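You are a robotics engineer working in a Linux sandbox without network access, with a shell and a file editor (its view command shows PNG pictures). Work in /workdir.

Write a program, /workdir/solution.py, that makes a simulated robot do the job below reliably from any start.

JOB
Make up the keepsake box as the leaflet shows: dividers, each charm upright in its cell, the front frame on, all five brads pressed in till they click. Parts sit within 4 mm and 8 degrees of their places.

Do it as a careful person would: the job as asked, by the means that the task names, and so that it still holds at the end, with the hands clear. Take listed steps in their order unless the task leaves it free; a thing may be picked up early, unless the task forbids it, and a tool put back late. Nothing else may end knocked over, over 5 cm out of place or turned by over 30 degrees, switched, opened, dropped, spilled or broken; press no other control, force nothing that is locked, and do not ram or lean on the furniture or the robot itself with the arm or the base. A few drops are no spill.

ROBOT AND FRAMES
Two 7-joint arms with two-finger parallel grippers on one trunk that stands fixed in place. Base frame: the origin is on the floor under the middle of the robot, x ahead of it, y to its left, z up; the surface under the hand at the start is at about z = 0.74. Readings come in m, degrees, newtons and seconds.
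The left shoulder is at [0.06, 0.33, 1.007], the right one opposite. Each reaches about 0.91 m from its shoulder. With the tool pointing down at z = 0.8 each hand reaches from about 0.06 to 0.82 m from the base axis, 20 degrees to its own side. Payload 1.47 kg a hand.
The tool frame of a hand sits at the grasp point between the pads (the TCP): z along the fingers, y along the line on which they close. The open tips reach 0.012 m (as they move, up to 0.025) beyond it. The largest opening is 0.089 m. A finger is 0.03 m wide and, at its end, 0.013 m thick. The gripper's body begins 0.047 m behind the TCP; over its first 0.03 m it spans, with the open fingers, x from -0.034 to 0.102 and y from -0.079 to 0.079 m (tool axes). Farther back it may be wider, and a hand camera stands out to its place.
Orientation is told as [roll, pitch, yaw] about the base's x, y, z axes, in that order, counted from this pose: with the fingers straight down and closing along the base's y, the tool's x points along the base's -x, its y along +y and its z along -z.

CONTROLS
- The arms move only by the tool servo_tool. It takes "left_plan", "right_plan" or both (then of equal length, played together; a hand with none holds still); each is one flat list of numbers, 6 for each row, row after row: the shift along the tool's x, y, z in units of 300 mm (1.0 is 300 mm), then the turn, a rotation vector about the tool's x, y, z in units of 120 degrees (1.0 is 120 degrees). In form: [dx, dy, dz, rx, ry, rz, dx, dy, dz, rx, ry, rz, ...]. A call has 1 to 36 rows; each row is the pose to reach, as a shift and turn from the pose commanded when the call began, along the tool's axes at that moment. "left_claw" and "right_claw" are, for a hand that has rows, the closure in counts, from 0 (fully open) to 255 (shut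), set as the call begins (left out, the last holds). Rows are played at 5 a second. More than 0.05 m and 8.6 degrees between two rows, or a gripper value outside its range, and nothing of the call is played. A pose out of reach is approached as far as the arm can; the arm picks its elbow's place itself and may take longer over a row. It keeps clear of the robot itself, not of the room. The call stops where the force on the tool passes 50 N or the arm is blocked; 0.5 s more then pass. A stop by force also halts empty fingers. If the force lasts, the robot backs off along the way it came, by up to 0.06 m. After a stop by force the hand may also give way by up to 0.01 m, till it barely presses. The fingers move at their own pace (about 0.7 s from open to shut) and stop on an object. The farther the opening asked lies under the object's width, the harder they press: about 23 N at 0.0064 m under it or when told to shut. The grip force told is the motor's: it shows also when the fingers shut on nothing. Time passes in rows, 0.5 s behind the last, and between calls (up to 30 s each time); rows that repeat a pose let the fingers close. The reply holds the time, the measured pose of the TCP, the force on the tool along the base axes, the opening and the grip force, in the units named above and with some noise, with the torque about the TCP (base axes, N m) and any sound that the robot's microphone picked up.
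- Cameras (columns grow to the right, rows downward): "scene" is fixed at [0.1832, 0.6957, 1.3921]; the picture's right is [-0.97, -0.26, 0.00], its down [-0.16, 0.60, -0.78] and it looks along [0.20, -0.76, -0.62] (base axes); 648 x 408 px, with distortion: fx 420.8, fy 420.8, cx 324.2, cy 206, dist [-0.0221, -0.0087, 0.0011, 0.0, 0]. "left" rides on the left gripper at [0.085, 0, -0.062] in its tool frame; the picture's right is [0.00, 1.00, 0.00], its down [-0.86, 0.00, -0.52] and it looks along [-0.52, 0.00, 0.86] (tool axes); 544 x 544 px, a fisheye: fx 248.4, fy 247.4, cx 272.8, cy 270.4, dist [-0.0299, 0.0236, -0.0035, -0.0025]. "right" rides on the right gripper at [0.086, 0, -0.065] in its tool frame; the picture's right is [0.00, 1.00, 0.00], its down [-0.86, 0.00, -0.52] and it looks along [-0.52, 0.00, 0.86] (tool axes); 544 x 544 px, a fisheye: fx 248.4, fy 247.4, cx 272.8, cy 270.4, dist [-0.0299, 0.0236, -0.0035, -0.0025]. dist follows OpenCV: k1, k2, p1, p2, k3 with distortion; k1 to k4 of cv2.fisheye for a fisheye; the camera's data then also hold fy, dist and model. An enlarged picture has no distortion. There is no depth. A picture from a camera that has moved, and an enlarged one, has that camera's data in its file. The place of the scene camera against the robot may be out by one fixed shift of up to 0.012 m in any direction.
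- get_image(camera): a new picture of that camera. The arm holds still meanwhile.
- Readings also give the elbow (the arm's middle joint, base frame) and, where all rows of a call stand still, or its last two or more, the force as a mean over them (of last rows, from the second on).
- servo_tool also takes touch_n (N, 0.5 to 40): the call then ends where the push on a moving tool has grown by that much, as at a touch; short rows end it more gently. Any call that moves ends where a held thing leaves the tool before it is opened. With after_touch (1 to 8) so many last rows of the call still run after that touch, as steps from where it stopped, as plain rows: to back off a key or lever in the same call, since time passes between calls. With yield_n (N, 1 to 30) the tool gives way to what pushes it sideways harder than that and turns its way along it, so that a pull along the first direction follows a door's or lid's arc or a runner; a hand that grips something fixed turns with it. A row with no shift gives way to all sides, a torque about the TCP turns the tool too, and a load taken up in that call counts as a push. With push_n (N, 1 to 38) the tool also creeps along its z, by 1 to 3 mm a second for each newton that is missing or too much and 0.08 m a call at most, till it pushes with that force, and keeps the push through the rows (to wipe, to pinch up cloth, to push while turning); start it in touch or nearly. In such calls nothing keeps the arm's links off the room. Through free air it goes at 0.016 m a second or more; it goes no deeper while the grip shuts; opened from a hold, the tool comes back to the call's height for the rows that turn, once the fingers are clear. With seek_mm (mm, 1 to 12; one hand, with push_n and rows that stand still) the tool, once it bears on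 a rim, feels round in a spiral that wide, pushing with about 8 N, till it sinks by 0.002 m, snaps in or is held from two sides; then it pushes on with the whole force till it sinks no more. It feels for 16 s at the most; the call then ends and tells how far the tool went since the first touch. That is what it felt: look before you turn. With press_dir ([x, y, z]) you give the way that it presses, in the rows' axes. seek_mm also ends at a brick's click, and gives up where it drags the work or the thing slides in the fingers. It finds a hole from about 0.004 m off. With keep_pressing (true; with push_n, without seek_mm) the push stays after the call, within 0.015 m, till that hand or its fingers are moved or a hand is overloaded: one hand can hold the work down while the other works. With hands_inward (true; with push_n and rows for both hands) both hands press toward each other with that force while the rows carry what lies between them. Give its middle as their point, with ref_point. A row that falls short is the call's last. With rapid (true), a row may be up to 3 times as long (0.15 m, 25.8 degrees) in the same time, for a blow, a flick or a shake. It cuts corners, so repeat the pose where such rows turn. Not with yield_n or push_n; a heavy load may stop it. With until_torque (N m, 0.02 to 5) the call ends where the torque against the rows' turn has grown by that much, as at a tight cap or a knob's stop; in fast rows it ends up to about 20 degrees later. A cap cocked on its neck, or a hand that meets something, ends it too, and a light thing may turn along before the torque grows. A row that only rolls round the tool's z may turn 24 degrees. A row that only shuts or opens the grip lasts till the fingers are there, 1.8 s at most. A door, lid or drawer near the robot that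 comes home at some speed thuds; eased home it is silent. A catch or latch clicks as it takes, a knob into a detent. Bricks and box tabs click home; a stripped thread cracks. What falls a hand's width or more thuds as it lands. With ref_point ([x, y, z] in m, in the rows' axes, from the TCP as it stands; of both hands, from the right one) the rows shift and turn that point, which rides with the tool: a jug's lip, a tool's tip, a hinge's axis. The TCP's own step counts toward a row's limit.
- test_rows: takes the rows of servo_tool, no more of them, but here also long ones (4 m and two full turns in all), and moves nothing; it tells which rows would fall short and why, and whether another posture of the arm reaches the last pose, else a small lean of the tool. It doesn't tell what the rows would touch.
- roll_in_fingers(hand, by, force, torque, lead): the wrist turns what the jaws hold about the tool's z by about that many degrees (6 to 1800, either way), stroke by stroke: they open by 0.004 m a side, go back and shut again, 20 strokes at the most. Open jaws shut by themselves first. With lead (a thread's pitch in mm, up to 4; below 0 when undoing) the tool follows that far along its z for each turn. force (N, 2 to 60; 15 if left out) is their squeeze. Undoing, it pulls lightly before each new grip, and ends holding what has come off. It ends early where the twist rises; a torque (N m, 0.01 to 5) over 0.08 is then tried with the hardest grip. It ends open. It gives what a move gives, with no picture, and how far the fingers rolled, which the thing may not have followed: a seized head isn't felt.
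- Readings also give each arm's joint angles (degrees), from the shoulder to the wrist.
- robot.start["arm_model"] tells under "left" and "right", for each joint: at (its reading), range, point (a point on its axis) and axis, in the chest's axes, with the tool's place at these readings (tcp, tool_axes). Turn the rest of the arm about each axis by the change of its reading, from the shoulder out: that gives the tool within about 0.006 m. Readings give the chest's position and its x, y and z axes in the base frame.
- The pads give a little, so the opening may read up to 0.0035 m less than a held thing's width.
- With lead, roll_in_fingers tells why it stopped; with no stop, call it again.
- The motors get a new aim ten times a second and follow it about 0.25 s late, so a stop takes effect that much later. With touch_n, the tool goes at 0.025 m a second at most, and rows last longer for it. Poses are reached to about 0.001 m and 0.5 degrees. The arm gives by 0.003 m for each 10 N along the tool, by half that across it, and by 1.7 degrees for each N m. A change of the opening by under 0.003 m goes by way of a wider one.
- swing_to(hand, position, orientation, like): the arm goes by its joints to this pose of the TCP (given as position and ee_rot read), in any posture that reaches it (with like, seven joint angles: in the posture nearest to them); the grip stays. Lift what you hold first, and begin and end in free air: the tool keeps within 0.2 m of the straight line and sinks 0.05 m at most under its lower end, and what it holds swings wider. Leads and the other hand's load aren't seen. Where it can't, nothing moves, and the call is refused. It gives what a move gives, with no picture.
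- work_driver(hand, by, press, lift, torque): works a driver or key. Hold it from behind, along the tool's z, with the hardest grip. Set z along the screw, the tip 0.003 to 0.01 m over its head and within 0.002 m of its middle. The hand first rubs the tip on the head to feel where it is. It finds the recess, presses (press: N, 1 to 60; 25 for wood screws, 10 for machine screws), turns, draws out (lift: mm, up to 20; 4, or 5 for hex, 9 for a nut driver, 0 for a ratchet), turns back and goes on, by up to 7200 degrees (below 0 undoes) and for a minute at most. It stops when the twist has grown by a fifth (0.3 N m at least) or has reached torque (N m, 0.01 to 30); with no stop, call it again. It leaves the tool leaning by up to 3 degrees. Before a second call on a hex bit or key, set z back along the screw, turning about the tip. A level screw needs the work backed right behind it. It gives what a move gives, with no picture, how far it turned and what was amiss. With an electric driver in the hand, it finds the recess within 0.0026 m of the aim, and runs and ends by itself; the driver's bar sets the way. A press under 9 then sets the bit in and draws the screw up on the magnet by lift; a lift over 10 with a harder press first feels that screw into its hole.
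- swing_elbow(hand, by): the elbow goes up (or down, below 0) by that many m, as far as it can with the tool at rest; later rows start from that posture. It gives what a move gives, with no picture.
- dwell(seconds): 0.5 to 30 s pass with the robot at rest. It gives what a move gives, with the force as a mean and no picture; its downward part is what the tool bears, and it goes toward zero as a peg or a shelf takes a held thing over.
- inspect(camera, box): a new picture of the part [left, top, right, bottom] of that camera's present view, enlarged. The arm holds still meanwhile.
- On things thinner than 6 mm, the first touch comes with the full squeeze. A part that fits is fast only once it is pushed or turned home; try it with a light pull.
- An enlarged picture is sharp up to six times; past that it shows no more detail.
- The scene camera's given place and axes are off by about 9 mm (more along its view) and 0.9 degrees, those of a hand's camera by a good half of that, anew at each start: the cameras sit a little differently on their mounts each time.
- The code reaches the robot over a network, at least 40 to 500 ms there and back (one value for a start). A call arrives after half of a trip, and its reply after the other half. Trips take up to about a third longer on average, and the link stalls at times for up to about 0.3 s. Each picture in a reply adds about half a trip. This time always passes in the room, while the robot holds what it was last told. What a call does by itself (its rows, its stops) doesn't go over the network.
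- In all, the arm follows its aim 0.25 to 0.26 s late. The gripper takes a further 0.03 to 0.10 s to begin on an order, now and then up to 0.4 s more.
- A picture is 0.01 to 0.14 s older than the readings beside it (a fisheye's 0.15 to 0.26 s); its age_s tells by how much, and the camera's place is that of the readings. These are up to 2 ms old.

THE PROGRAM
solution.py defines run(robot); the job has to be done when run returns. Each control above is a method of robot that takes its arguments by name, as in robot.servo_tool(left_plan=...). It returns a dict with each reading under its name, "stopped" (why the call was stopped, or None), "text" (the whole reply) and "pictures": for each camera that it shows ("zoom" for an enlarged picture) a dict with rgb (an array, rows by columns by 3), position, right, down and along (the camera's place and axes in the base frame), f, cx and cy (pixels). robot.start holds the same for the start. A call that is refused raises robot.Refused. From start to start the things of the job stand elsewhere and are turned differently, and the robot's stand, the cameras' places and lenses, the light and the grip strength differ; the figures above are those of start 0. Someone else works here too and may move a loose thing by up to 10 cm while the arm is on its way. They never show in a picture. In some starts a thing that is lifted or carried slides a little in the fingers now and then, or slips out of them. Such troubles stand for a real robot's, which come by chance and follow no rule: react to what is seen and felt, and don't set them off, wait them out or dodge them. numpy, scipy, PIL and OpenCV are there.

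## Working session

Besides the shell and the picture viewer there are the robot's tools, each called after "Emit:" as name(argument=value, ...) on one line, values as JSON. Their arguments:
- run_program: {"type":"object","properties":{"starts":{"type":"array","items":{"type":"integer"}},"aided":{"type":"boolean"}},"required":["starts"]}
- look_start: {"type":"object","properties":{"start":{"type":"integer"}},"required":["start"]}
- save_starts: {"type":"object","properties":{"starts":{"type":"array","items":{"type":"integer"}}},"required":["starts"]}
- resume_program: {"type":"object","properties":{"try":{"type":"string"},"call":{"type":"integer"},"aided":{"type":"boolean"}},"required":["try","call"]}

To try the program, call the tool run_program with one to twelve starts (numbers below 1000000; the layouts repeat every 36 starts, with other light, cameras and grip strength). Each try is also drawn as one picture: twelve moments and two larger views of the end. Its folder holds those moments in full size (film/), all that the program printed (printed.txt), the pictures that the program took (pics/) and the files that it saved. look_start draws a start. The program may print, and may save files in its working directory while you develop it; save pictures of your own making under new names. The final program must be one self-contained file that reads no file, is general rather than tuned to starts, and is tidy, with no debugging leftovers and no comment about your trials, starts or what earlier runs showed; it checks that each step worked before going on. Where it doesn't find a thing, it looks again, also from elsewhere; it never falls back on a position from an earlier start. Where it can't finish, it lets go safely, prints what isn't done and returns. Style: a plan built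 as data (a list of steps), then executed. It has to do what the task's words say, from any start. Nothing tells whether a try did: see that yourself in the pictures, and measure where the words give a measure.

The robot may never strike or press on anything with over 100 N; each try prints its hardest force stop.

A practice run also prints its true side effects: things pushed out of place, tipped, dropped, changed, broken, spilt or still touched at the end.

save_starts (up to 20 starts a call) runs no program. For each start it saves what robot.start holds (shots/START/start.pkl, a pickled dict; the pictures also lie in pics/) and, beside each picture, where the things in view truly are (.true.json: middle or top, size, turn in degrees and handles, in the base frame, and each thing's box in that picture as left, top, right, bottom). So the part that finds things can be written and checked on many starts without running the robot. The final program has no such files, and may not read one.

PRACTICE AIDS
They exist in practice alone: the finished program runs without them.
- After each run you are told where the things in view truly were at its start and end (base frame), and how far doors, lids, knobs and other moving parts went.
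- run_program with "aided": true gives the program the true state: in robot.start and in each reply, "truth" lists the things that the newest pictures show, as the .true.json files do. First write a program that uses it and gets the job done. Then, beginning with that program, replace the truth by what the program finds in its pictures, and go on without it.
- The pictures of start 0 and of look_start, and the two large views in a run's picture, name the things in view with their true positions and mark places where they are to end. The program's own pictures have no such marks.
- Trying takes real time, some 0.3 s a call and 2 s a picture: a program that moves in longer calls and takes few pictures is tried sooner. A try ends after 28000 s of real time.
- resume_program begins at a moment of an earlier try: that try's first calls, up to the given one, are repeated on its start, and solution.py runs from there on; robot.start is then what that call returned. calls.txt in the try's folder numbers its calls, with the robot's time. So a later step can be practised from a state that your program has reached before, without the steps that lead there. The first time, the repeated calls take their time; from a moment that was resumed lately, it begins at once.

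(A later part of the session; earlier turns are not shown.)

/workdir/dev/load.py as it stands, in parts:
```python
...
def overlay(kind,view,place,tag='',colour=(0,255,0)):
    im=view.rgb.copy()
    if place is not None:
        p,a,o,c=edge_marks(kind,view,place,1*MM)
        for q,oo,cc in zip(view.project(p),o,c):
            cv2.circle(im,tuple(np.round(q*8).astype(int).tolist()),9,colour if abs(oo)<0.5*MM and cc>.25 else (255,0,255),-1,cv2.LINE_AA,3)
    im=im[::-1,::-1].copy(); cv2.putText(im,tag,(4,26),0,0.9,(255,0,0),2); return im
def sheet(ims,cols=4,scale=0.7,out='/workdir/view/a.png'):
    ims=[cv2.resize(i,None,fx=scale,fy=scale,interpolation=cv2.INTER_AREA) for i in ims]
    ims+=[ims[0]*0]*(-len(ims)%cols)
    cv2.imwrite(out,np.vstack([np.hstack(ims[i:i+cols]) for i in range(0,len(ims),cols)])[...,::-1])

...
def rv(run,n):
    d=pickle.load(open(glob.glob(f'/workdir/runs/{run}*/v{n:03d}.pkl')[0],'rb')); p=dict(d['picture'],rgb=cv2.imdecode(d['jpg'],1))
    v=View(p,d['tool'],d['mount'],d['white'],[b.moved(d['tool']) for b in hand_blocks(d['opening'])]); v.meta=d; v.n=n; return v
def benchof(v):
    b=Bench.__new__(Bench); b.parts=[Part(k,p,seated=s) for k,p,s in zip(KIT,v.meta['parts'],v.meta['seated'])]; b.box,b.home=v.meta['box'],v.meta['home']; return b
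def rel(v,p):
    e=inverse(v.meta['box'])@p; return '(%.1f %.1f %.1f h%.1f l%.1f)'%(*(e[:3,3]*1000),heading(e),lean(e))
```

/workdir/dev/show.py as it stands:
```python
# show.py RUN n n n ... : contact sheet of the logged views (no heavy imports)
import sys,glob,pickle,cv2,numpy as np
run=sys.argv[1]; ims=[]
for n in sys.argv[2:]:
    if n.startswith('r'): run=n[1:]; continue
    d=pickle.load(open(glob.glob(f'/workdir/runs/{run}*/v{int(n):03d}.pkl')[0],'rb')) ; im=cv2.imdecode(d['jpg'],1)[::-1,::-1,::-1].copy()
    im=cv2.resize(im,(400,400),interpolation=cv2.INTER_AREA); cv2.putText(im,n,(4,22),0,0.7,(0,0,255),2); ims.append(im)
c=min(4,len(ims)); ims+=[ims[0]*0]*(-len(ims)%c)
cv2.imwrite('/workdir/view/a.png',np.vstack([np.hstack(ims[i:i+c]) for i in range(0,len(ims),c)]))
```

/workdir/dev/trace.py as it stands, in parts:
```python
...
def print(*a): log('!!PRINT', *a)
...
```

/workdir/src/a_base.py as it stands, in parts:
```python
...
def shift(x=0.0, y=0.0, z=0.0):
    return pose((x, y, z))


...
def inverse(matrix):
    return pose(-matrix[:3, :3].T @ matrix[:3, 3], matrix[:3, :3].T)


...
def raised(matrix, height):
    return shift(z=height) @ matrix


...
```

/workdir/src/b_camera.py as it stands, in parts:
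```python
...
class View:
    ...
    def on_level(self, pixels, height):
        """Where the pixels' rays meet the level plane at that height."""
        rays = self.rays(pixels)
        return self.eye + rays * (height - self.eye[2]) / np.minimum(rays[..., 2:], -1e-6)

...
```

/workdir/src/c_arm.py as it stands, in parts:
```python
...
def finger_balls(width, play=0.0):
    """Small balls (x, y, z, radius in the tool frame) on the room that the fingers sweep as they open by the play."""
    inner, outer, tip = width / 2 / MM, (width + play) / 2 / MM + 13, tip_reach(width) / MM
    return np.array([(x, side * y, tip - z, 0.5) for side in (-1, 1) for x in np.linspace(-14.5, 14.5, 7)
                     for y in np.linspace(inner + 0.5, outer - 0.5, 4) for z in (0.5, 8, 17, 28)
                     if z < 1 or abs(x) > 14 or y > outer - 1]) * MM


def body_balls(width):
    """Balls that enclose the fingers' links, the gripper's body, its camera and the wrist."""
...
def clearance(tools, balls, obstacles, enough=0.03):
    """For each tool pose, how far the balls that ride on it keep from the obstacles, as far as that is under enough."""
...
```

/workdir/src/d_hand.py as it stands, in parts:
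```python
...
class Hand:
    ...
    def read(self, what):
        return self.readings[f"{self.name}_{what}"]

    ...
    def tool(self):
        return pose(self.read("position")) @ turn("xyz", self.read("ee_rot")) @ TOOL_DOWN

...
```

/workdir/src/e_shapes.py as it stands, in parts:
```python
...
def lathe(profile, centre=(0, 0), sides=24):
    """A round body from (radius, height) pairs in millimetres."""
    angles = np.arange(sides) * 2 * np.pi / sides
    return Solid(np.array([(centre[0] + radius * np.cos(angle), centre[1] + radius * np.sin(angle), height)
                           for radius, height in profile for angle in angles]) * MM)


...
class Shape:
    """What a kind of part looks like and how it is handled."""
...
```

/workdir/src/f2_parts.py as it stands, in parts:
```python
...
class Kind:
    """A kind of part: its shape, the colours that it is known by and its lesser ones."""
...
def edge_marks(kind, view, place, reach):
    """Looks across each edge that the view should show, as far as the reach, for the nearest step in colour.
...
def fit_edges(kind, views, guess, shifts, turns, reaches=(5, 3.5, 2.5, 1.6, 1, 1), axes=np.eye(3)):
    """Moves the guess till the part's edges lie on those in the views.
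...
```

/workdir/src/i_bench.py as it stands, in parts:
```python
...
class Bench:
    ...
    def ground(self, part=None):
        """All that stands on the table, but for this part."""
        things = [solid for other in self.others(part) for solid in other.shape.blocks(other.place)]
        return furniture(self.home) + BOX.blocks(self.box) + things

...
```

```bash
cd /workdir; cat > dev/lg.sh <<'E'
#!/bin/bash
# lg.sh RUN 'step name' count [skip]
awk -v a="$2" -v b="$3" -v s="${4:-0}" '$0~"#### "a{f=1} f{n++} f&&n>s&&n<=b+s' /workdir/runs/$1/log.txt | sed -e 's/q \[\([0-9.]*\),.*, \([0-9.]*\)\] moved/q [\1 .. ] moved/' -e 's/servo_tool //' -e 's/ cpu [0-9.]*//' -e 's/ (right hand)//; s/ (left hand)//' -e "s/'touch_n': /t/; s/'push_n': /p/; s/'seek_mm': /s/" -e 's/^ *\([0-9]*\)\.[0-9] c[0-9]* */\1 /' | grep -v -E '=fit_holes|=box_in_place v[0-9]* True|let_go|free_hands' | cut -c1-150
E
chmod +x dev/lg.sh; dev/lg.sh 015_start2 'near right brad' 8; echo; dev/lg.sh 015_start3 'far left brad' 150
```

```text
1013 install #### near right brad
1013 =choose_move None
1037 =fit brass brad v[170, 171] q 0.69 (-97.7 155.7 10.2 h171.4 l177.1)
1037 !!PRINT near right brad: there is no way to take hold of the brass brad
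1037 install #### near right brad
1037 =choose_move None
1055 =fit brass brad v[172, 173] q 0.68 (-97.6 155.6 10.2 h170.7 l177.2)

963 install #### far left brad
963 =choose_move right w 18 slant 0->0 final True goal (82.0 94.0 33.0 h60.0 l0.0) tip [0. 0. 3.]
963 pick brass brad (-162.6 149.6 21.6 h-0.5 l0.0)
973 hoverfit v136 q 0.89 (-162.5 149.8 21.6 h-0.5 l0.0)
978 > r {t4.0} tool (-162.5 149.1 50.1 h-150.7 l0.1) w 29.6 F [-0.6, 0.0, 0.0]  []
982 =pick True w 17.5
986 hold v[137] q [0.64 .. ] moved [-2.7  0.1  0.5] [  0.  -12.5   0. ]
986 =release_pose tool (81.9 88.9 61.9 h-90.2 l12.6) lift 0
994 > r {t4.0} tool (81.7 89.2 86.9 h-90.2 l12.5) w 17.5 F [0.2, 0.1, 0.0]  []
996 > r {t4.0} tool (82.3 88.3 80.4 h-90.2 l12.5) w 17.5 F [0.3, 0.4, 0.8] row 7: TOUCH []
998 > r {t4.0} tool (82.2 88.3 80.4 h-90.2 l12.5) w 17.5 F [0.0, 0.8, 0.3] row 3: TOUCH []
1003 > r {p3} tool (81.6 87.9 80.1 h-90.2 l12.9) w 17.5 F [-1.1, -0.2, 3.2]  []
1004 > r {t4.0} tool (81.5 87.8 80.1 h-90.2 l12.9) w 17.5 F [-0.2, -0.6, 1.4] row 4: TOUCH []
1012 > r {p8, s2.5} tool (83.5 86.1 74.5 h-89.5 l12.9) w 17.5 F [0.9, -0.4, -0.5] row 5: it sank and bears again, or is held from two sides ['the righ
1013 > r {t4.0} tool (83.9 85.8 74.0 h-89.5 l12.9) w 17.5 F [0.2, 0.2, 1.0] row 3: TOUCH []
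1018 hold v[139] q [0.42 .. ] moved [-1.5 -0.   3.8] [0.  1.6 0. ]
1018 move_box (0.3 4.4 -0.1 h0.9 l0.0)
1018 =release_pose tool (81.9 90.6 66.1 h-90.2 l11.1) lift 0
1025 > r {t4.0} tool (82.9 91.0 91.7 h-90.0 l10.9) w 17.5 F [0.0, -0.6, -0.1]  []
1028 > r {t4.0} tool (82.3 92.4 68.3 h-89.9 l11.2) w 17.5 F [0.3, 2.0, 2.9]  []
1030 > r {t4.0} tool (82.3 92.2 68.0 h-90.0 l11.2) w 17.5 F [0.5, 1.7, 2.4]  []
1032 > r {t14} tool (82.8 93.4 65.0 h-89.9 l11.4) w 17.5 F [0.1, 2.3, 5.0]  []
1037 homefit brass brad v141 q 0.51 (82.8 98.1 35.1 h0.3 l0.0)
1045 =fit brass brad v[142, 143] q 0.61 (82.6 99.9 38.4 h-0.3 l0.0)
1045 !!PRINT far left brad: the brass brad does not sit right
1045 install #### far left brad
1045 =choose_move right w 18 slant 0->0 final True goal (82.0 94.0 33.0 h60.0 l0.0) tip [0. 0. 0.]
1045 pick brass brad (82.6 99.9 38.4 h-0.3 l0.0)
1060 hoverfit v144 q 0.48 (82.7 100.0 38.4 h-0.3 l0.0)
1068 =fit brass brad v[145, 146] q 0.64 (81.1 99.3 35.1 h0.4 l0.0)
1068 =pick False w 30.6
1068 =choose_move right w 18 slant 0->0 final True goal (82.0 94.0 33.0 h60.0 l0.0) tip [0.  0.  1.5]
1068 pick brass brad (81.1 99.3 35.1 h0.4 l0.0)
1084 hoverfit v147 q 0.52 (80.9 99.3 35.1 h0.4 l0.0)
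1093 =fit brass brad v[148, 149] q 0.64 (81.1 99.5 34.8 h-0.2 l0.0)
1108 > r {t4.0} tool (80.7 98.6 62.1 h-149.0 l0.1) w 30.6 F [0.2, 0.1, 0.1]  []
1112 =pick True w 18.7
1116 hold v[150] q [0.37 .. ] moved [0. 0. 0.] [0. 0. 0.]
1116 move_box (-0.9 -0.5 -0.1 h-0.2 l0.0)
1116 =release_pose tool (82.1 93.4 60.2 h-89.4 l0.1) lift 0
1124 > r {t4.0} tool (81.9 93.2 85.5 h-89.3 l0.1) w 18.7 F [-0.2, 0.1, -0.1]  []
1127 > r {t4.0} tool (82.8 93.5 70.7 h-89.3 l0.0) w 17.9 F [-0.1, -0.2, -0.9] row 10: TOUCH []
1129 > r {t4.0} tool (83.2 92.8 66.7 h-89.3 l0.0) w 17.9 F [0.1, -0.3, 0.7] row 6: TOUCH []
1134 > r {p3} tool (81.6 93.2 66.6 h-89.3 l0.1) w 17.9 F [-1.9, -0.6, 3.4]  []
1136 > r {t4.0} tool (81.8 93.0 66.6 h-89.3 l0.1) w 17.9 F [0.4, 0.2, 1.8] row 3: TOUCH []
1153 > r {p8, s2.5} tool (84.0 90.3 66.3 h-90.6 l0.9) w 17.9 F [2.4, 2.5, 6.9]  ['the right tool went since the first touch: [0.0019, -0.0031, 0.0001]
1155 > r {t4.0} tool (82.7 89.7 66.9 h-89.7 l0.7) w 17.9 F [1.2, 1.0, 1.2] row 4: TOUCH []
1159 hold v[152] q [0.35 .. ] moved [-10.    0.    5.1] [  0.  -11.2   0. ]
1159 move_box (2.4 1.6 -0.2 h-0.5 l0.0)
1159 =release_pose tool (82.1 96.0 66.4 h-89.4 l11.2) lift 0
1166 > r {t4.0} tool (82.6 95.5 91.4 h-89.0 l10.8) w 17.9 F [-0.3, 0.5, 0.5]  []
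1170 > r {t4.0} tool (82.6 96.9 65.9 h-89.0 l10.8) w 17.9 F [0.4, -0.4, -0.4]  []
1172 > r {t14} tool (82.6 96.8 60.9 h-89.0 l10.8) w 17.9 F [-0.9, 0.1, -0.6]  []
1177 homefit brass brad v154 q 0.00 (79.5 97.8 35.7 h-0.1 l0.0)
1185 =fit brass brad v[155, 156] q 0.00 (-545.1 94.3 -749.1 h-0.2 l0.0)
1195 =fit brass brad v[155, 156, 157] q 0.00 (-545.1 94.3 -749.1 h-0.2 l0.0)
1195 !!PRINT far left brad: the brass brad does not sit right
1195 install #### far left brad
1202 sweep right (82.0 94.0 0.0 h-0.2 l0.0) keen False v158
1202 cand brass brad 0.54 (110.6 158.9 8.8 h-0.2 l0.0)
1202 =fit brass brad v[159] q 0.85 (106.7 151.4 6.7 h-117.4 l80.5)
1202 =sweep ['brass brad']
1213 =fit brass brad v[160, 161] q 0.77 (107.2 152.7 9.8 h-116.7 l90.0)
1213 =choose_move left w 18 slant 15->0 final False goal (6.7 180.5 8.8 h44.8 l90.0) tip [1.5 0.  4.5]
1213 pick brass brad (107.2 152.7 9.8 h-116.7 l90.0)
1238 hoverfit v162 q 0.72 (107.5 152.9 9.7 h-116.9 l90.0)
1242 > l {t4.0} tool (99.6 151.8 33.1 h-116.7 l15.0) w 30.5 F [0.2, -0.8, 0.0]  []
1247 =pick True w 17.3
1247 set_down 
1254 hold v[163] q [0.75] moved [0.1 0.1 0.1] [0.  0.1 0.1]
1254 =release_pose tool (14.5 179.1 32.4 h45.0 l15.0) lift 0
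1259 > l {t4.0} tool (14.9 179.3 33.1 h44.9 l15.1) w 17.3 F [-0.4, -0.1, 0.1]  []
1271 =fit brass brad v[164, 165] q 0.74 (6.7 182.1 8.8 h44.2 l90.0)
1271 =choose_move left w 18 slant 60->30 final True goal (82.0 94.0 33.0 h-90.0 l0.0) tip [-7.1603  0.     -3.0981]
1271 pick brass brad (6.7 182.1 8.8 h44.2 l90.0)
1288 hoverfit v166 q 0.78 (6.4 182.2 8.8 h44.3 l90.0)
1292 > l {t4.0} tool (20.6 195.8 28.1 h44.2 l59.9) w 30.1 F [-0.1, -0.4, 1.0]  []
1297 =pick True w 17.2
1305 hold v[167] q [0.54, 0.87] moved [2.  0.  1.5] [-0.  -4.1  0. ]
1305 =release_pose tool (81.9 110.4 58.3 h-89.9 l25.9) lift 2
1311 > l {t4.0} tool (82.5 109.9 82.8 h-90.1 l26.1) w 17.1 F [0.1, 0.3, 0.3]  []
1315 > l {t4.0} tool (82.3 110.2 59.1 h-90.1 l26.2) w 17.1 F [-0.3, 0.7, 0.8]  []
1317 > l {t14} tool (82.8 111.0 57.8 h-90.1 l26.2) w 17.1 F [-3.6, 3.5, 8.9]  ['heard: snap']
1322 homefit brass brad v169 q 0.88 (83.4 94.2 35.0 h-0.8 l4.5)
1322 install #### far right brad
1322 =choose_move right w 18 slant 0->0 final True goal (82.0 -94.0 33.0 h-75.0 l0.0) tip [0.  0.  1.5]
1322 pick brass brad (-163.5 192.1 22.1 h-0.5 l0.0)
1338 hoverfit v170 q 0.91 (-163.2 192.1 22.2 h-0.5 l0.0)
1342 > r {t4.0} tool (-162.9 191.2 49.1 h-120.4 l0.3) w 30.4 F [0.0, 0.6, -0.6]  []
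1347 =pick True w 17.6
1351 hold v[171] q [0.69 .. ] moved [-5.  -0.   3.2] [  0.  -10.6   0. ]
1351 move_box (0.3 -2.0 -0.0 h-0.2 l0.0)
1351 =release_pose tool (80.0 -93.3 63.6 h165.1 l10.5) lift 0
1358 > r {t4.0} tool (79.2 -94.2 87.7 h165.2 l10.5) w 17.6 F [-0.3, -0.1, 0.0]  []
1360 > r {t4.0} tool (79.5 -94.9 79.1 h165.2 l10.5) w 17.6 F [0.1, -0.6, 0.7] row 7: TOUCH []
1362 > r {t4.0} tool (79.6 -94.9 79.1 h165.2 l10.5) w 17.6 F [0.0, -0.2, 0.3] row 3: TOUCH []
1366 > r {p3} tool (78.8 -94.4 79.1 h165.0 l10.6) w 17.6 F [-1.3, 0.1, 2.4]  []
1368 > r {t4.0} tool (78.9 -94.4 79.1 h165.0 l10.7) w 17.6 F [0.3, 0.3, 0.7] row 3: TOUCH []
1381 > r {p8, s2.5} tool (76.4 -95.8 71.3 h165.5 l11.2) w 17.6 F [-0.5, 0.5, 0.6] row 5: it sank and bears again, or is held from two sides ['the righ
1383 > r {t4.0} tool (76.9 -95.7 71.4 h165.5 l11.3) w 17.6 F [-0.3, -0.8, 0.5] row 3: TOUCH []
1387 hold v[173] q [0.49 .. ] moved [-4.6  0.   5. ] [-0.  16.8 -0. ]
1387 move_box (6.9 -3.9 -0.0 h0.3 l0.0)
1387 !!PRINT far right brad: the fingers have no room to put the brass brad down
1387 put_aside 
1394 > r {t4.0} tool (73.1 -90.0 71.7 h164.7 l10.7) w 17.6 F [0.4, 1.0, 0.8] row 14: TOUCH []
1406 =fit brass brad v[175, 176] q 0.80 (59.6 -87.1 44.9 h117.1 l180.0)
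1406 install #### far right brad
1406 =choose_move None
1431 =fit brass brad v[177, 178] q 0.75 (59.2 -87.0 45.3 h66.9 l180.0)
1431 !!PRINT far right brad: there is no way to take hold of the brass brad
1431 install #### far right brad
1431 =choose_move None
1456 =fit brass brad v[179, 180] q 0.81 (57.9 -86.7 39.9 h-0.5 l19.1)
1456 !!PRINT far right brad: there is no way to take hold of the brass brad
1456 install #### far right brad
1456 =choose_move right w 18 slant 10->10 final True goal (82.0 -94.0 33.0 h-60.0 l0.0) tip [-0.7814  0.      0.0684]
1456 pick brass brad (57.9 -86.7 39.9 h-0.5 l19.1)
1472 hoverfit v181 q 0.68 (58.2 -86.5 39.9 h-0.5 l19.1)
1477 > r {t4.0} tool (62.7 -86.3 65.4 h-15.1 l9.7) w 30.5 F [0.5, 0.4, -0.4]  []
1481 =pick True w 17.8
1485 hold v[182] q [0.4 .. ] moved [-4.6  0.   3.9] [ 0.  10.8  0. ]
1485 move_box (0.0 1.2 -0.1 h-0.6 l0.0)
1485 =release_pose tool (78.0 -79.1 62.4 h-75.0 l20.7) lift 3
1492 > r {t4.0} tool (77.7 -79.1 87.3 h-75.1 l20.8) w 17.8 F [-0.5, -0.3, -0.3]  []
```

```bash
cd /workdir; grep -n 'flower brad' runs/015_start0/log.txt | head -5 | cut -c1-150; python3 dev/show.py 015_start0 83 195 198 202 r015_start1 152 153 r015_start2 174 175
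```

```text
21:  59.0 c41     cand flower brad 0.68 (-143.1 234.8 23.7 h0.8 l0.0)
22:  59.0 c42     =fit flower brad v[15] q 0.84 (-144.6 234.4 20.1 h43.2 l6.1) cpu 0.2
29:  59.0 c45    =sweep ['flower brad', 'brass brad', 'brass brad', 'brass brad'] cpu 8.7
30:  74.0 c51    =fit flower brad v[19, 20] q 0.81 (-142.6 234.2 21.2 h42.8 l2.1) cpu 4.4
545:1297.4 c702  install #### flower brad
```

View /workdir/view/a.png

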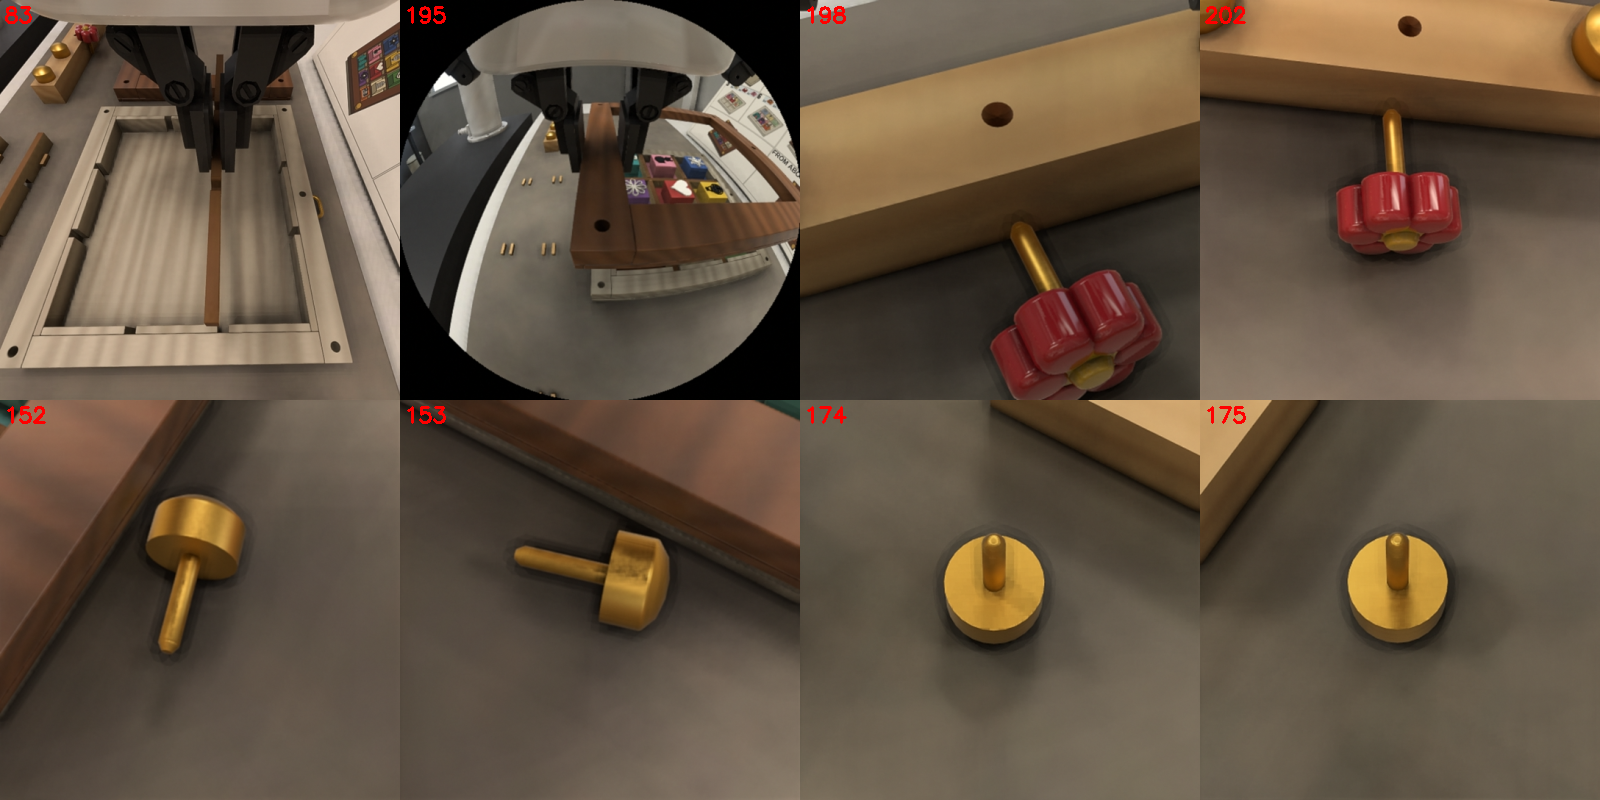

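```bash
cd /workdir; python3 - <<'E'
exec(open('/workdir/dev/load.py').read())
ims=[]
for run,n in (('015_start3',137),('015_start3',171),('015_start5',152),('015_start5',196),('015_start2',167),('015_start2',161)):
    v=rv(run,n); i,held,w=v.meta['load']; k=KIT[i]
    f=fit_edges(k,[v],v.tool@held,(1,0.4,0.7),(1,2,1),axes=v.tool[:3,:3])
    ims.append(overlay(k,v,f.place,'%d q%.2f'%(n,f.agreement)))
sheet(ims,cols=3,scale=0.95)
E
```

```text
(no output)
```

View /workdir/view/a.png

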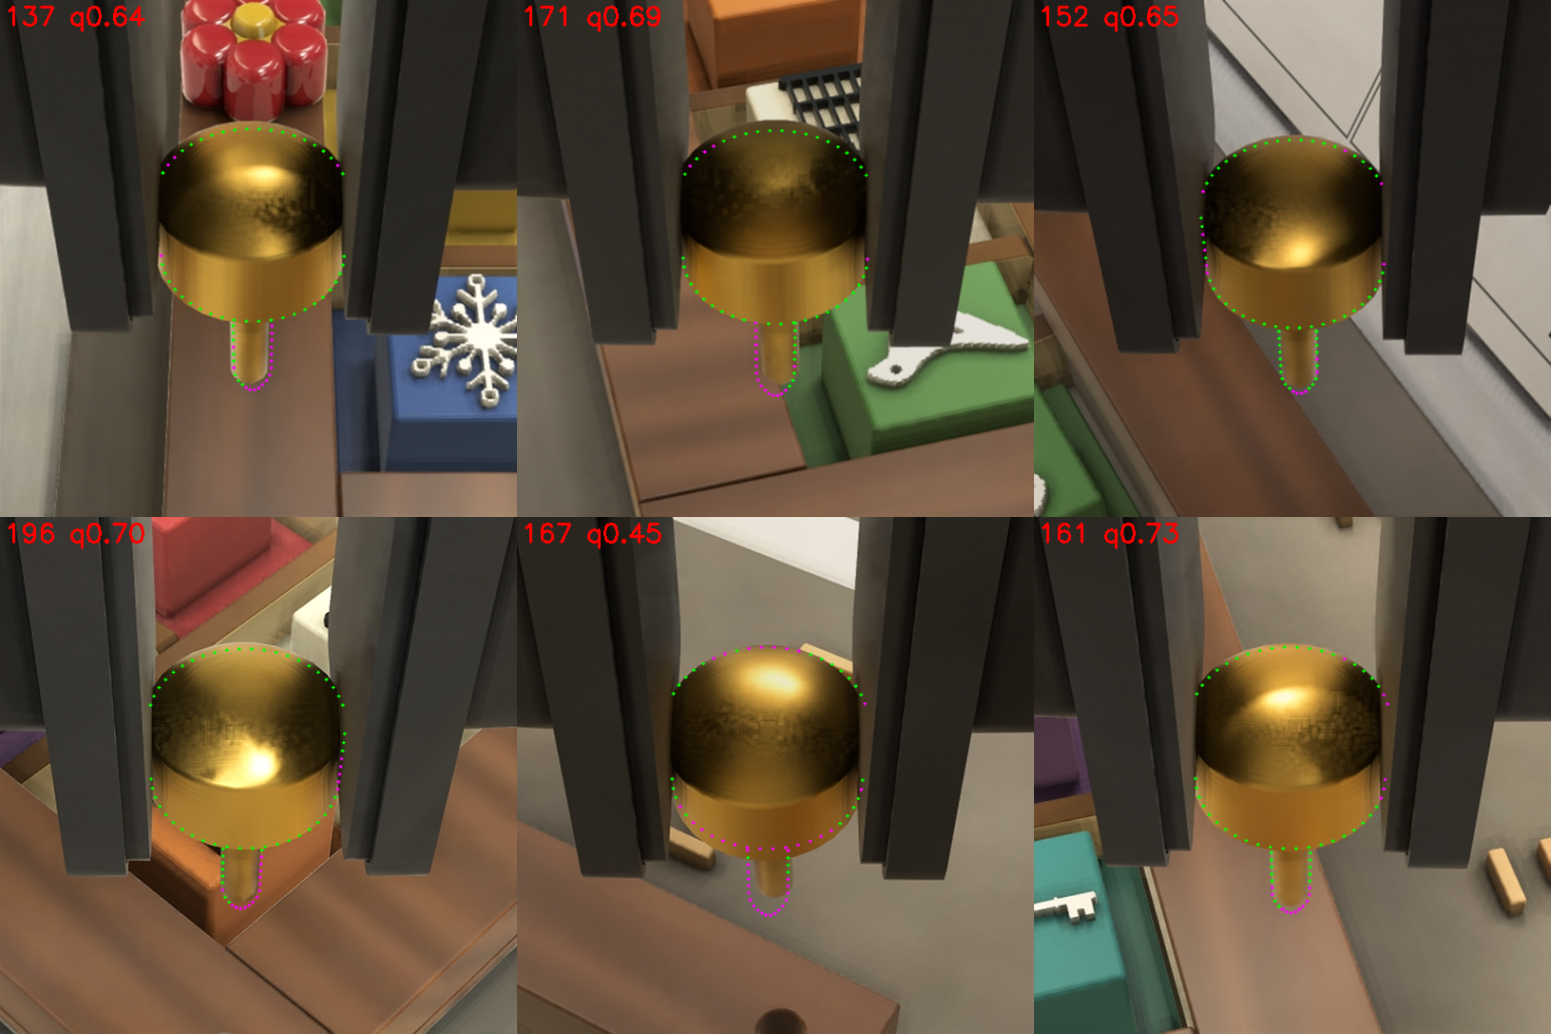

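```bash
cd /workdir; for s in 0 1 2; do grep -B3 -A14 'slipped' runs/015_start$s/log.txt | grep -E 'pick |left the tool|slipped|=fit .*v\[[0-9]*, |set_down|hold v' | sed -e 's/q \[\([0-9.]*\),.*, \([0-9.]*\)\] moved/q [\1 .. ] moved/' -e 's/ cpu [0-9.]*//' -e 's/F \[.*\] row/row/' | cut -c1-130; echo; done; dev/lg.sh 015_start2 'front frame' 42; dev/lg.sh 015_start3 'front frame' 16;  dev/lg.sh 015_start5 'front frame' 14
```

```text
 459.2 c224   pick long divider (24.6 -1.0 12.6 h-0.9 l5.7)
 471.8 c231  !!PRINT far long divider: the long divider slipped out of the fingers
 472.6 c232     > l servo_tool {} tool (27.7 -5.2 98.9 h89.4 l5.5) w 0.0 row 1 (left hand): the held thing left the tool []
 472.6 c232  !!PRINT far long divider: the left hand did not get to where it was sent (stopped in row 1 (left hand): the held thin
 489.7 c245   =fit long divider v[96, 97] q 0.86 (27.2 2.2 14.4 h0.2 l5.4)
 880.4 c481   =pick True w 28.1
 883.1 c482     > r servo_tool {} tool (81.0 -168.8 96.2 h-71.7 l0.1) w 0.1 row 11 (right hand): the held thing left the tool []
 883.1 c482  !!PRINT snowflake charm: the snowflake charm slipped out of the fingers
 892.5 c492   =fit snowflake charm v[146, 147] q 0.92 (87.7 -182.0 1.2 h103.4 l0.0)
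 892.5 c492   pick snowflake charm (87.7 -182.0 1.2 h103.4 l0.0)
 905.5 c499   =pick True w 28.2
 913.8 c503   hold v[149] q [0.86] moved [-0.2 -0.2  0.1] [-0.3  0.6  0.2]

 382.1 c225   =pick True w 28.0
 383.9 c226     > r servo_tool {} tool (-2.0 -371.3 91.1 h175.5 l0.2) w 0.0 row 6 (right hand): the held thing left the tool []
 383.9 c226  !!PRINT snowflake charm: the snowflake charm slipped out of the fingers
 398.3 c236   =fit snowflake charm v[81, 82] q 0.91 (1.1 -366.6 -1.5 h175.3 l16.0)
 398.3 c236   pick snowflake charm (1.1 -366.6 -1.5 h175.3 l16.0)
 411.6 c243   =pick True w 27.9
 418.2 c247   hold v[84] q [0.84] moved [0.1 0.  0.2] [ 0.2  0.3 -0. ]
 510.7 c297   =pick True w 28.3
 514.9 c298     > r servo_tool {} tool (67.0 -99.6 95.9 h159.8 l0.2) w 0.0 row 18 (right hand): the held thing left the tool []
 514.9 c298  !!PRINT cat charm: the cat charm slipped out of the fingers
 529.3 c308   =fit cat charm v[98, 99] q 0.93 (49.1 -169.5 25.7 h53.3 l174.9)
 529.3 c308   pick cat charm (49.1 -169.5 25.7 h53.3 l174.9)
 546.7 c315   =pick True w 49.5
 546.7 c315   set_down 
 552.9 c318    hold v[101] q [0.78] moved [-0.5 -0.1 -0.3] [ 0.2 -0.2 -0.4]
 822.2 c461      > r servo_tool {} tool (-79.7 207.8 87.1 h89.5 l14.7) w 0.0 row 8 (right hand): the held thing left the tool []
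 822.2 c461  !!PRINT front frame: the front frame slipped out of the fingers
 833.3 c471   =fit front frame v[137, 138] q 0.77 (2.0 241.1 -0.2 h-0.2 l0.0)
 833.3 c471   pick front frame (2.0 241.1 -0.2 h-0.2 l0.0)
 852.2 c478   =pick True w 23.7
 855.3 c482   hold v[140, 141] q [0.71 .. ] moved [-0.5 -0.2  0. ] [ 0.2 -0.3 -0.3]
 925.8 c518   =pick True w 17.8
 928.7 c519     > l servo_tool {} tool (-77.7 122.3 109.0 h133.0 l0.1) w 0.0 row 12 (left hand): the held thing left the tool []
 928.7 c519  !!PRINT far left brad: the brass brad slipped out of the fingers
 943.0 c532   =fit brass brad v[152, 153] q 0.76 (-25.0 117.2 9.7 h-169.3 l81.9)
 962.9 c538   =fit brass brad v[154, 155] q 0.79 (-25.1 117.0 8.7 h-168.7 l81.9)

 541.0 c343     > r servo_tool {'touch_n': 4.0} tool (-51.7 57.7 70.9 h0.6 l0.2) w 0.1 row 6 (right hand): the held thing left the
 541.0 c343  !!PRINT key charm: the key charm slipped out of the fingers
 561.6 c356   =fit key charm v[112, 113] q 0.62 (-48.1 55.7 5.8 h0.2 l0.0)
 561.6 c357   pick flower charm (18.8 -294.4 0.0 h0.0 l0.0)

648 install #### front frame
648 =choose_move right w 24 slant 15->15 final True goal (0.0 0.0 17.0 h0.0 l0.0) tip [-81.9    -27.7235   7.1022]
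648 pick front frame (11.6 242.6 -0.0 h-0.1 l0.0)
664 hoverfit v127 q 0.66 (11.7 242.8 -0.5 h-0.1 l0.5)
668 > r {t4.0} tool (-70.6 207.9 31.4 h89.9 l14.6) w 36.4 F [-0.4, -0.7, 0.5]  []
671 =pick True w 23.7
674 hold v[128, 129] q [0.7 .. ] moved [-0.7 -0.   0. ] [ 0.3 -0.3 -0.1]
674 !!PRINT front frame: the fingers have no room to put the front frame down
674 put_aside 
674 =release_pose tool (-66.3 -255.9 31.6 h89.9 l14.6) lift 0
674 set_down 
681 hold v[130] q [0.69 .. ] moved [-0.  -0.   0.3] [0.2 0.1 0. ]
681 =release_pose tool (-66.2 -256.1 32.2 h89.9 l14.7) lift 0
686 > r {t4.0} tool (-66.2 -255.6 34.1 h89.8 l14.7) w 23.7 F [0.1, 0.4, -1.3]  []
695 =fit front frame v[131, 132] q 0.84 (15.4 -220.8 -0.2 h-0.1 l0.0)
695 install #### front frame
695 =choose_move right w 24 slant 15->15 final True goal (0.0 0.0 17.0 h0.0 l0.0) tip [-81.9    -27.7235   7.1022]
695 pick front frame (15.4 -220.8 -0.2 h-0.1 l0.0)
700 hoverfit v133 q 0.68 (15.9 -220.7 -0.4 h-0.1 l0.4)
704 > r {t4.0} tool (-65.4 -255.8 31.4 h89.8 l14.9) w 36.2 F [-0.6, 0.3, -0.2]  []
708 =pick True w 23.3
710 hold v[134, 135] q [0.7 .. ] moved [-0.4 -0.   0. ] [ 0.2 -0.1 -0.1]
710 !!PRINT front frame: the fingers have no room to put the front frame down
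710 put_aside 
710 =release_pose tool (-66.2 -255.7 31.6 h89.8 l14.8) lift 0
710 set_down 
717 hold v[136] q [0.69 .. ] moved [ 0.1 -0.   0.3] [0.2 0.1 0. ]
717 =release_pose tool (-66.2 -255.8 32.2 h89.8 l14.9) lift 0
722 > r {t4.0} tool (-66.2 -253.5 32.4 h90.0 l15.0) w 23.3 F [-0.9, 0.3, -0.4]  []
731 =fit front frame v[137, 138] q 0.84 (15.0 -218.5 -0.1 h0.2 l0.0)
731 install #### front frame
731 =choose_move right w 24 slant 15->15 final True goal (0.0 0.0 17.0 h0.0 l0.0) tip [-81.9    -27.7235   7.1022]
731 pick front frame (15.0 -218.5 -0.1 h0.2 l0.0)
736 hoverfit v139 q 0.67 (15.3 -218.2 -0.2 h0.1 l0.4)
790 install #### front frame
790 =choose_move right w 24 slant 15->15 final True goal (0.0 0.0 17.0 h0.0 l0.0) tip [-81.9    -27.7235   7.1022]
790 pick front frame (5.5 245.1 -0.0 h-0.0 l0.1)
814 hoverfit v122 q 0.63 (5.4 244.9 -0.4 h-0.3 l0.4)
819 > r {t4.0} tool (-76.3 211.5 31.7 h89.4 l14.9) w 36.2 F [0.8, 0.1, 0.4]  []
824 =pick True w 23.4
827 hold v[123, 124] q [0.62 .. ] moved [-0.2 -0.1 -0.1] [ 0.2 -0.4 -0. ]
827 =release_pose tool (-81.9 -34.1 49.8 h89.8 l14.8) lift 1
836 > r {t4.0} tool (-81.4 -33.4 73.8 h89.5 l14.8) w 23.4 F [-0.5, -0.5, -1.8]  []
840 > r {t4.0} tool (-80.7 -33.8 56.9 h89.6 l14.8) w 23.4 F [0.6, 0.4, 1.4] row 12: TOUCH []
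841 > r {t4.0} tool (-80.8 -33.7 56.2 h89.5 l14.8) w 23.4 F [0.6, -0.3, -0.8] row 3: TOUCH []
846 > r {p3} tool (-81.6 -33.0 49.4 h89.5 l15.0) w 23.4 F [-2.4, 0.9, 4.1]  []
847 > r {t4.0} tool (-81.5 -33.0 49.4 h89.5 l15.0) w 23.4 F [-2.6, 1.1, 3.8]  []
857 install #### front frame
857 =choose_move right w 24 slant 15->15 final True goal (0.0 0.0 17.0 h0.0 l0.0) tip [-81.9    -29.2765   7.1022]
857 pick front frame (-2.7 267.7 -0.0 h104.6 l0.0)
873 hoverfit v131 q 0.74 (-3.0 267.5 -0.2 h104.6 l0.3)
877 > r {t4.0} tool (39.5 194.3 31.7 h-165.6 l15.0) w 35.9 F [1.2, -0.1, -0.4]  []
881 =pick True w 23.4
886 hold v[132, 133] q [0.66 .. ] moved [ 0.1 -0.1 -0. ] [ 0.1 -0.  -0. ]
886 =release_pose tool (-82.1 -22.4 49.8 h89.8 l15.2) lift 1
893 > r {t4.0} tool (-82.0 -22.3 72.7 h89.8 l15.3) w 23.4 F [-0.1, -0.1, -1.1]  []
897 > r {t4.0} tool (-82.2 -22.3 48.9 h89.9 l15.1) w 23.4 F [-0.6, 0.6, -0.3]  []
907 =fit front frame v[134, 135] q 0.71 (-0.6 0.3 17.0 h179.9 l0.0)
```

```bash
cd /workdir; dev/lg.sh 015_start3 'front frame' 6 15; grep 'fit front frame' runs/015_start[35]/log.txt | cut -c1-140; python3 - <<'E'
exec(open('/workdir/dev/load.py').read())
v=rv('015_start2',129); b=benchof(v); i,held,w=v.meta['load']
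g=b.ground()
for lift in range(0,9):
    tool=raised(b.box@shift(z=FRAME_SEAT),lift*MM)@inverse(held)
    print(lift,clearance([tool],finger_balls(w,PUT_PLAY),g)*1000,clearance([tool],body_balls(w+PUT_PLAY),g)*1000)
for p in b.parts:
    if p.place is not None: print(p.kind.name,rel(v,p.place),p.seated)
E
```

```text
860 =fit front frame v[125, 126] q 0.78 (3.3 0.3 17.0 h-0.3 l0.0)
860 !!PRINT front frame: the front frame does not sit right
860 install #### front frame
860 =choose_move right w 24 slant 30->30 final True goal (0.0 0.0 17.0 h0.0 l0.0) tip [-81.9    -35.0801   8.6029]
runs/015_start3/log.txt:  70.0 c40     =fit front frame v[13] q 0.86 (6.1 243.1 -0.0 h0.1 l0.1) cpu 0.8
runs/015_start3/log.txt: 860.4 c426   =fit front frame v[125, 126] q 0.78 (3.3 0.3 17.0 h-0.3 l0.0) cpu 13.2
runs/015_start3/log.txt: 916.7 c449   =fit front frame v[130, 131] q 0.71 (-0.1 -0.6 16.9 h-0.2 l0.0) cpu 12.0
runs/015_start5/log.txt:  63.9 c40     =fit front frame v[13] q 0.87 (-3.7 262.1 -0.0 h104.5 l0.0) cpu 0.6
runs/015_start5/log.txt: 907.7 c463   =fit front frame v[134, 135] q 0.71 (-0.6 0.3 17.0 h179.9 l0.0) cpu 15.3
runs/015_start5/log.txt: 970.7 c486   =fit front frame v[139, 140] q 0.75 (-0.3 0.6 16.7 h-0.1 l0.0) cpu 14.5
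runs/015_start5/log.txt:1341.9 c646    =fit front frame v[179, 180] q 0.51 (-0.2 -0.2 17.0 h0.3 l0.0) cpu 19.3
runs/015_start5/log.txt:1366.0 c649    =fit front frame v[179, 180, 181] q 0.53 (-0.2 -0.2 16.8 h0.3 l0.0) cpu 28.0
runs/015_start5/log.txt:1592.5 c747   homefit front frame v202 q 0.75 (-1.3 0.8 16.8 h0.7 l0.0)
0 [-1.3522] [25.6382]
1 [-0.3522] [26.6379]
2 [-0.212] [27.6377]
3 [-0.212] [28.6374]
4 [-0.212] [29.6372]
5 [-0.212] [30.]
6 [-0.212] [30.]
7 [-0.212] [30.]
8 [-0.212] [30.]
brad strip (-150.5 241.1 0.1 h179.9 l0.0) False
long divider (24.5 0.0 5.0 h0.0 l0.0) True
long divider (-24.5 0.0 5.0 h0.0 l0.0) True
short divider (0.0 28.5 5.0 h0.0 l0.0) True
short divider (0.0 -28.5 5.0 h0.0 l0.0) True
snowflake charm (49.0 57.0 5.0 h0.0 l0.0) True
balloon charm (49.0 0.0 5.0 h0.0 l0.0) True
bird charm (49.0 -57.0 5.0 h0.0 l0.0) True
cat charm (0.0 57.0 5.0 h0.0 l0.0) True
heart charm (0.0 0.0 5.0 h0.0 l0.0) True
birdcage charm (0.0 -57.0 5.0 h0.0 l0.0) True
key charm (-49.0 57.0 5.0 h0.0 l0.0) True
flower charm (-49.0 0.0 5.0 h0.0 l0.0) True
camera charm (-49.0 -57.0 5.0 h0.0 l0.0) True
flower brad (-150.4 241.4 22.4 h30.1 l0.0) False
brass brad (-150.5 288.1 22.4 h-0.7 l0.0) False
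brass brad (-150.5 194.3 22.5 h-0.5 l0.0) False
brass brad (-150.2 335.2 22.7 h-0.2 l0.0) False
brass brad (-102.1 157.8 13.0 h171.4 l177.1) False
```

```bash
cd /workdir; dev/lg.sh 015_start0 'heart charm' 14; dev/lg.sh 015_start2 'key charm' 12;  dev/lg.sh 015_start5 'heart charm' 12; dev/lg.sh 015_start5 'key charm' 16; dev/lg.sh 015_start3 'snowflake charm' 12
```

```text
1018 install #### heart charm
1018 =choose_move right w 28 slant 11->10 final True goal (0.0 0.0 5.0 h0.0 l0.0) tip [ 0.7814  0.     17.9316]
1018 pick heart charm (166.9 -232.8 -3.9 h-112.4 l9.3)
1024 hoverfit v164 q 0.89 (167.5 -232.1 -3.8 h-111.5 l9.4)
1027 > r {t4.0} tool (172.2 -233.9 40.0 h67.6 l10.4) w 40.1 F [0.9, 0.1, 0.2]  []
1035 =fit heart charm v[165, 166] q 0.90 (167.1 -232.4 -3.8 h-111.4 l9.4)
1035 !!PRINT heart charm: the fingers met something on their way to the heart charm
1035 install #### heart charm
1035 =choose_move right w 28 slant 11->10 final True goal (0.0 0.0 5.0 h0.0 l0.0) tip [ 0.7814  0.     17.9316]
1035 pick heart charm (167.1 -232.4 -3.8 h-111.4 l9.4)
1039 hoverfit v167 q 0.89 (167.4 -231.9 -3.7 h-111.4 l9.5)
1043 > r {t4.0} tool (172.6 -237.0 37.8 h67.7 l10.6) w 40.1 F [0.2, -0.2, -0.4]  []
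1047 =pick True w 27.7
486 install #### key charm
486 =choose_move right w 28 slant 0->0 final True goal (-49.0 57.0 5.0 h0.0 l0.0) tip [ 0.  0. 18.]
486 pick key charm (184.1 -345.4 -9.0 h-168.0 l0.0)
506 hoverfit v103 q 0.91 (183.4 -345.1 -9.0 h-168.0 l0.1)
510 > r {t4.0} tool (184.3 -342.5 33.7 h-168.0 l0.0) w 40.4 F [-0.3, -1.1, 0.1]  []
517 =fit key charm v[104, 105] q 0.81 (183.9 -345.1 -8.9 h-168.0 l0.1)
517 !!PRINT key charm: the fingers met something on their way to the key charm
517 install #### key charm
517 =choose_move right w 28 slant 0->0 final True goal (-49.0 57.0 5.0 h0.0 l0.0) tip [ 0.  0. 18.]
517 pick key charm (183.9 -345.1 -8.9 h-168.0 l0.1)
522 hoverfit v106 q 0.92 (183.5 -345.4 -8.8 h-168.0 l0.1)
572 install #### heart charm
572 =choose_move right w 28 slant 10->10 final True goal (0.0 0.0 5.0 h0.0 l0.0) tip [-0.     -0.7814 17.9316]
572 pick heart charm (231.1 -304.2 -9.0 h-87.5 l0.0)
579 hoverfit v98 q 0.94 (230.3 -304.3 -9.0 h-87.6 l0.1)
582 > r {t4.0} tool (225.4 -302.1 72.7 h-177.3 l9.9) w 40.0 F [-1.0, -0.4, 0.0] row 7: TOUCH []
591 =fit heart charm v[99, 100] q 0.81 (230.8 -304.0 -8.0 h-87.5 l0.2)
591 !!PRINT heart charm: the fingers met something on their way to the heart charm
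591 install #### heart charm
591 =choose_move right w 28 slant 10->10 final True goal (0.0 0.0 5.0 h0.0 l0.0) tip [-0.     -0.7814 17.9316]
591 pick heart charm (230.8 -304.0 -8.0 h-87.5 l0.2)
602 hoverfit v101 q 0.90 (230.7 -304.1 -8.1 h-87.5 l0.3)
675 install #### key charm
675 =choose_move right w 28 slant 0->0 final True goal (-49.0 57.0 5.0 h0.0 l0.0) tip [ 0.  0. 18.]
675 pick key charm (77.7 -319.1 0.0 h2.6 l0.0)
680 hoverfit v109 q 0.93 (76.9 -318.8 0.1 h2.7 l0.1)
685 > r {t4.0} tool (77.4 -318.2 42.3 h-177.3 l0.2) w 39.9 F [0.3, -0.7, -0.4]  []
689 =pick True w 28.1
692 !!PRINT key charm: the right hand did not get to where it was sent (None)
692 put_aside 
692 =release_pose tool (10.9 -317.5 43.5 h-179.8 l0.3) lift 0
692 set_down 
696 hold v[110] q [0.86] moved [-0.2 -0.  -0. ] [-0.   0.3 -0.1]
696 =release_pose tool (11.3 -317.5 43.4 h-179.9 l0.4) lift 0
700 > r {t4.0} tool (11.0 -318.0 43.8 h-180.0 l0.2) w 28.1 F [0.0, 0.4, 0.4] row 15: TOUCH []
711 =fit key charm v[111, 112] q 0.94 (11.2 -318.0 1.2 h0.1 l0.0)
379 install #### snowflake charm
379 =choose_move right w 28 slant 0->0 final True goal (49.0 57.0 5.0 h180.0 l0.0) tip [ 0.  0. 18.]
379 pick snowflake charm (-13.7 -148.2 0.0 h-81.4 l0.0)
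388 hoverfit v74 q 0.93 (-13.5 -148.3 0.1 h-81.6 l0.2)
393 > r {t4.0} tool (-12.7 -148.4 42.8 h-81.6 l0.1) w 39.9 F [-0.5, -0.4, -0.8]  []
406 =fit snowflake charm v[75, 76] q 0.00 (-539.1 96.6 -749.1 h-0.2 l0.0)
415 =fit snowflake charm v[75, 76, 77] q 0.00 (-539.1 96.6 -749.1 h-0.2 l0.0)
415 !!PRINT snowflake charm: the fingers did not close on the snowflake charm
415 install #### snowflake charm
424 sweep right (-13.5 -148.2 0.0 h-0.2 l0.0) keen False v78
424 cand snowflake charm 0.74 (-98.6 -174.6 7.5 h-0.2 l0.0)
```

```bash
cd /workdir; python3 - <<'E'
exec(open('/workdir/dev/load.py').read())
for run,ns in (('015_start4',(54,55,56)),('015_start0',(164,167)),('015_start2',(103,106))):
  for n in ns:
    v=rv(run,n); print(run,n,rel(v,v.tool@TOOL_DOWN), v.meta['load'] and rel(v,v.tool@v.meta['load'][1]))
E
head -30 runs/016_start0/printed.txt | cut -c1-200
```

```text
015_start4 54 (-139.1 -236.2 83.3 h89.9 l0.2) None
015_start4 55 (27.5 0.6 91.0 h89.8 l0.2) (27.6 -0.5 62.5 h0.0 l0.2)
015_start4 56 (27.5 0.6 91.0 h89.8 l0.2) (27.6 -0.5 62.5 h0.0 l0.2)
015_start0 164 (174.1 -242.3 92.9 h66.6 l10.4) None
015_start0 167 (176.4 -238.4 93.5 h67.7 l10.6) None
015_start2 103 (183.5 -347.8 89.3 h-167.9 l0.0) None
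015_start2 106 (183.8 -345.1 88.9 h-167.9 l0.1) None
time: 1.2
left_position: [0.3904, 0.0304, 1.0982]
left_ee_rot: [0.0, 0.0, 0.0]
left_ft_force: [-0.2, 0.1, 0.1]
left_mean force: [-0.06, 0.11, -0.05]
left_wrist_torque: [-0.01, 0.02, -0.02]
left_width: 0.0888
left_gripper_force: 0.0
left_joint angles: [35.2, -6.1, 6.6, 102.2, 0.7, 83.9, -138.4]
left_elbow: [0.071, 0.3148, 1.3023]
right_position: [0.4162, -0.3717, 1.0399]
right_ee_rot: [0.0, 0.0, 0.0]
right_ft_force: [-0.9, -0.4, -0.2]
right_mean force: [0.07, 0.04, 0.03]
right_wrist_torque: [0.0, -0.04, 0.01]
right_width: 0.0889
right_gripper_force: 0.1
right_joint angles: [-57.3, -32.4, 39.7, 126.9, 20.3, 79.8, 153.9]
right_elbow: [0.0198, -0.205, 1.2751]
left joints allow a turn about the tool's z of: [30.0, -310.0]
chest position: [-0.0, 0.0, 1.0068]
chest axes: [[1.0, 0.0, 0.0], [0.0, 1.0, 0.0], [0.0, 0.0, 1.0]]
small y
   [0, 0.3, 0, 0, 0, 0] [0.0, 0.0, 0.0, 0.0, 0.0, 0.0]
   [0, 0.3, 0, 0, 0, 0] [0.0, 0.0, 0.0, 0.0, 0.0, 0.0]
   [0, 0.3, 0, 0, 0, 0] [0.0, 0.0, 0.0, 0.0, 0.0, 0.0]
   [0, 0.3, 0, 0, 0, 0] [0.0, 0.0, 0.0, 0.0, 0.0, 0.0]
   [0, 0.3, 0, 0, 0, 0] [-0.2, 1.1, -0.1, 0.0, 0.0, 0.0]
   [0, 0.3, 0, 0, 0, 0] [-0.6, 2.1, -0.1, 0.0, 0.0, 0.0]
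   [0, 0.3, 0, 0, 0, 0] [-0.6, 2.0, -0.1, 0.0, 0.0, 0.0]
```

```bash
cd /workdir; cat > dev/t_brass.py <<'E'
exec(open('/workdir/dev/load.py').read())
from scipy.optimize import minimize
sets=[('015_start1',(152,153,154,155),15),('015_start2',(170,171,174,175),18),('015_start3',(164,165),None),('015_start3',(160,161),None)]
data=[]
for run,ns,_ in sets:
    vs=[rv(run,n) for n in ns]; nx=rv(run,ns[-1]+1)
    c=vs[0].on_level(np.array([272.,272.]),0.758)
    pl=min([p for p in nx.meta['parts'][16:] if p is not None],key=lambda p:np.linalg.norm(p[:3,3]-c)); data.append((vs,pl))
def kind(x):
    R,h,top,r,L,tipl,tipr=x
    rho=(R*R+(top-h)**2)/(2*(top-h))
    head=lathe([(R,0),(R,h)]+[(q,top-rho+np.sqrt(rho*rho-q*q)) for q in (R*.7,R*.35,0)])
    pin=lathe([(r,0),(r,tipl-L),(tipr,-L)],sides=12)
    return Kind('b',Shape([head,pin],turns=24),[GOLD,GLARE])
def cost(x,show=False):
    k=kind(x); tot=0; ims=[]
    for vs,pl in data:
        f=fit_edges(k,vs,pl,3,5,(1.6,1,1))
        for v in vs:
            p,a,o,c=edge_marks(k,v,f.place,1*MM); tot+=np.mean(np.minimum(np.abs(o)/MM,0.6))
        if show: ims.append(overlay(k,vs[0],f.place,'%.2f'%f.agreement)); ims.append(overlay(k,vs[1],f.place))
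    if show: sheet(ims,cols=4,scale=0.72)
    return tot
x0=np.array([8.8,7.6,10.2,1.7,19.5,1.5,0.8]); print(cost(x0),cost([8.8,7.2,10.2,2,20,2,1]))
r=minimize(cost,x0,method='Nelder-Mead',options=dict(maxfev=140,initial_simplex=np.vstack([x0,x0+np.diag([.2,.5,.5,.2,.6,.5,.3])])))
print(r.x,r.fun); cost(r.x,True)
E
time python3 dev/t_brass.py
```

```text
2.686579466073855 2.861716488386793
[ 8.948   7.8547 11.0234  1.8696 18.7772  1.6241  0.5732] 2.035126815942788
real	0m18.723s
user	0m18.152s
sys	0m0.420s
```

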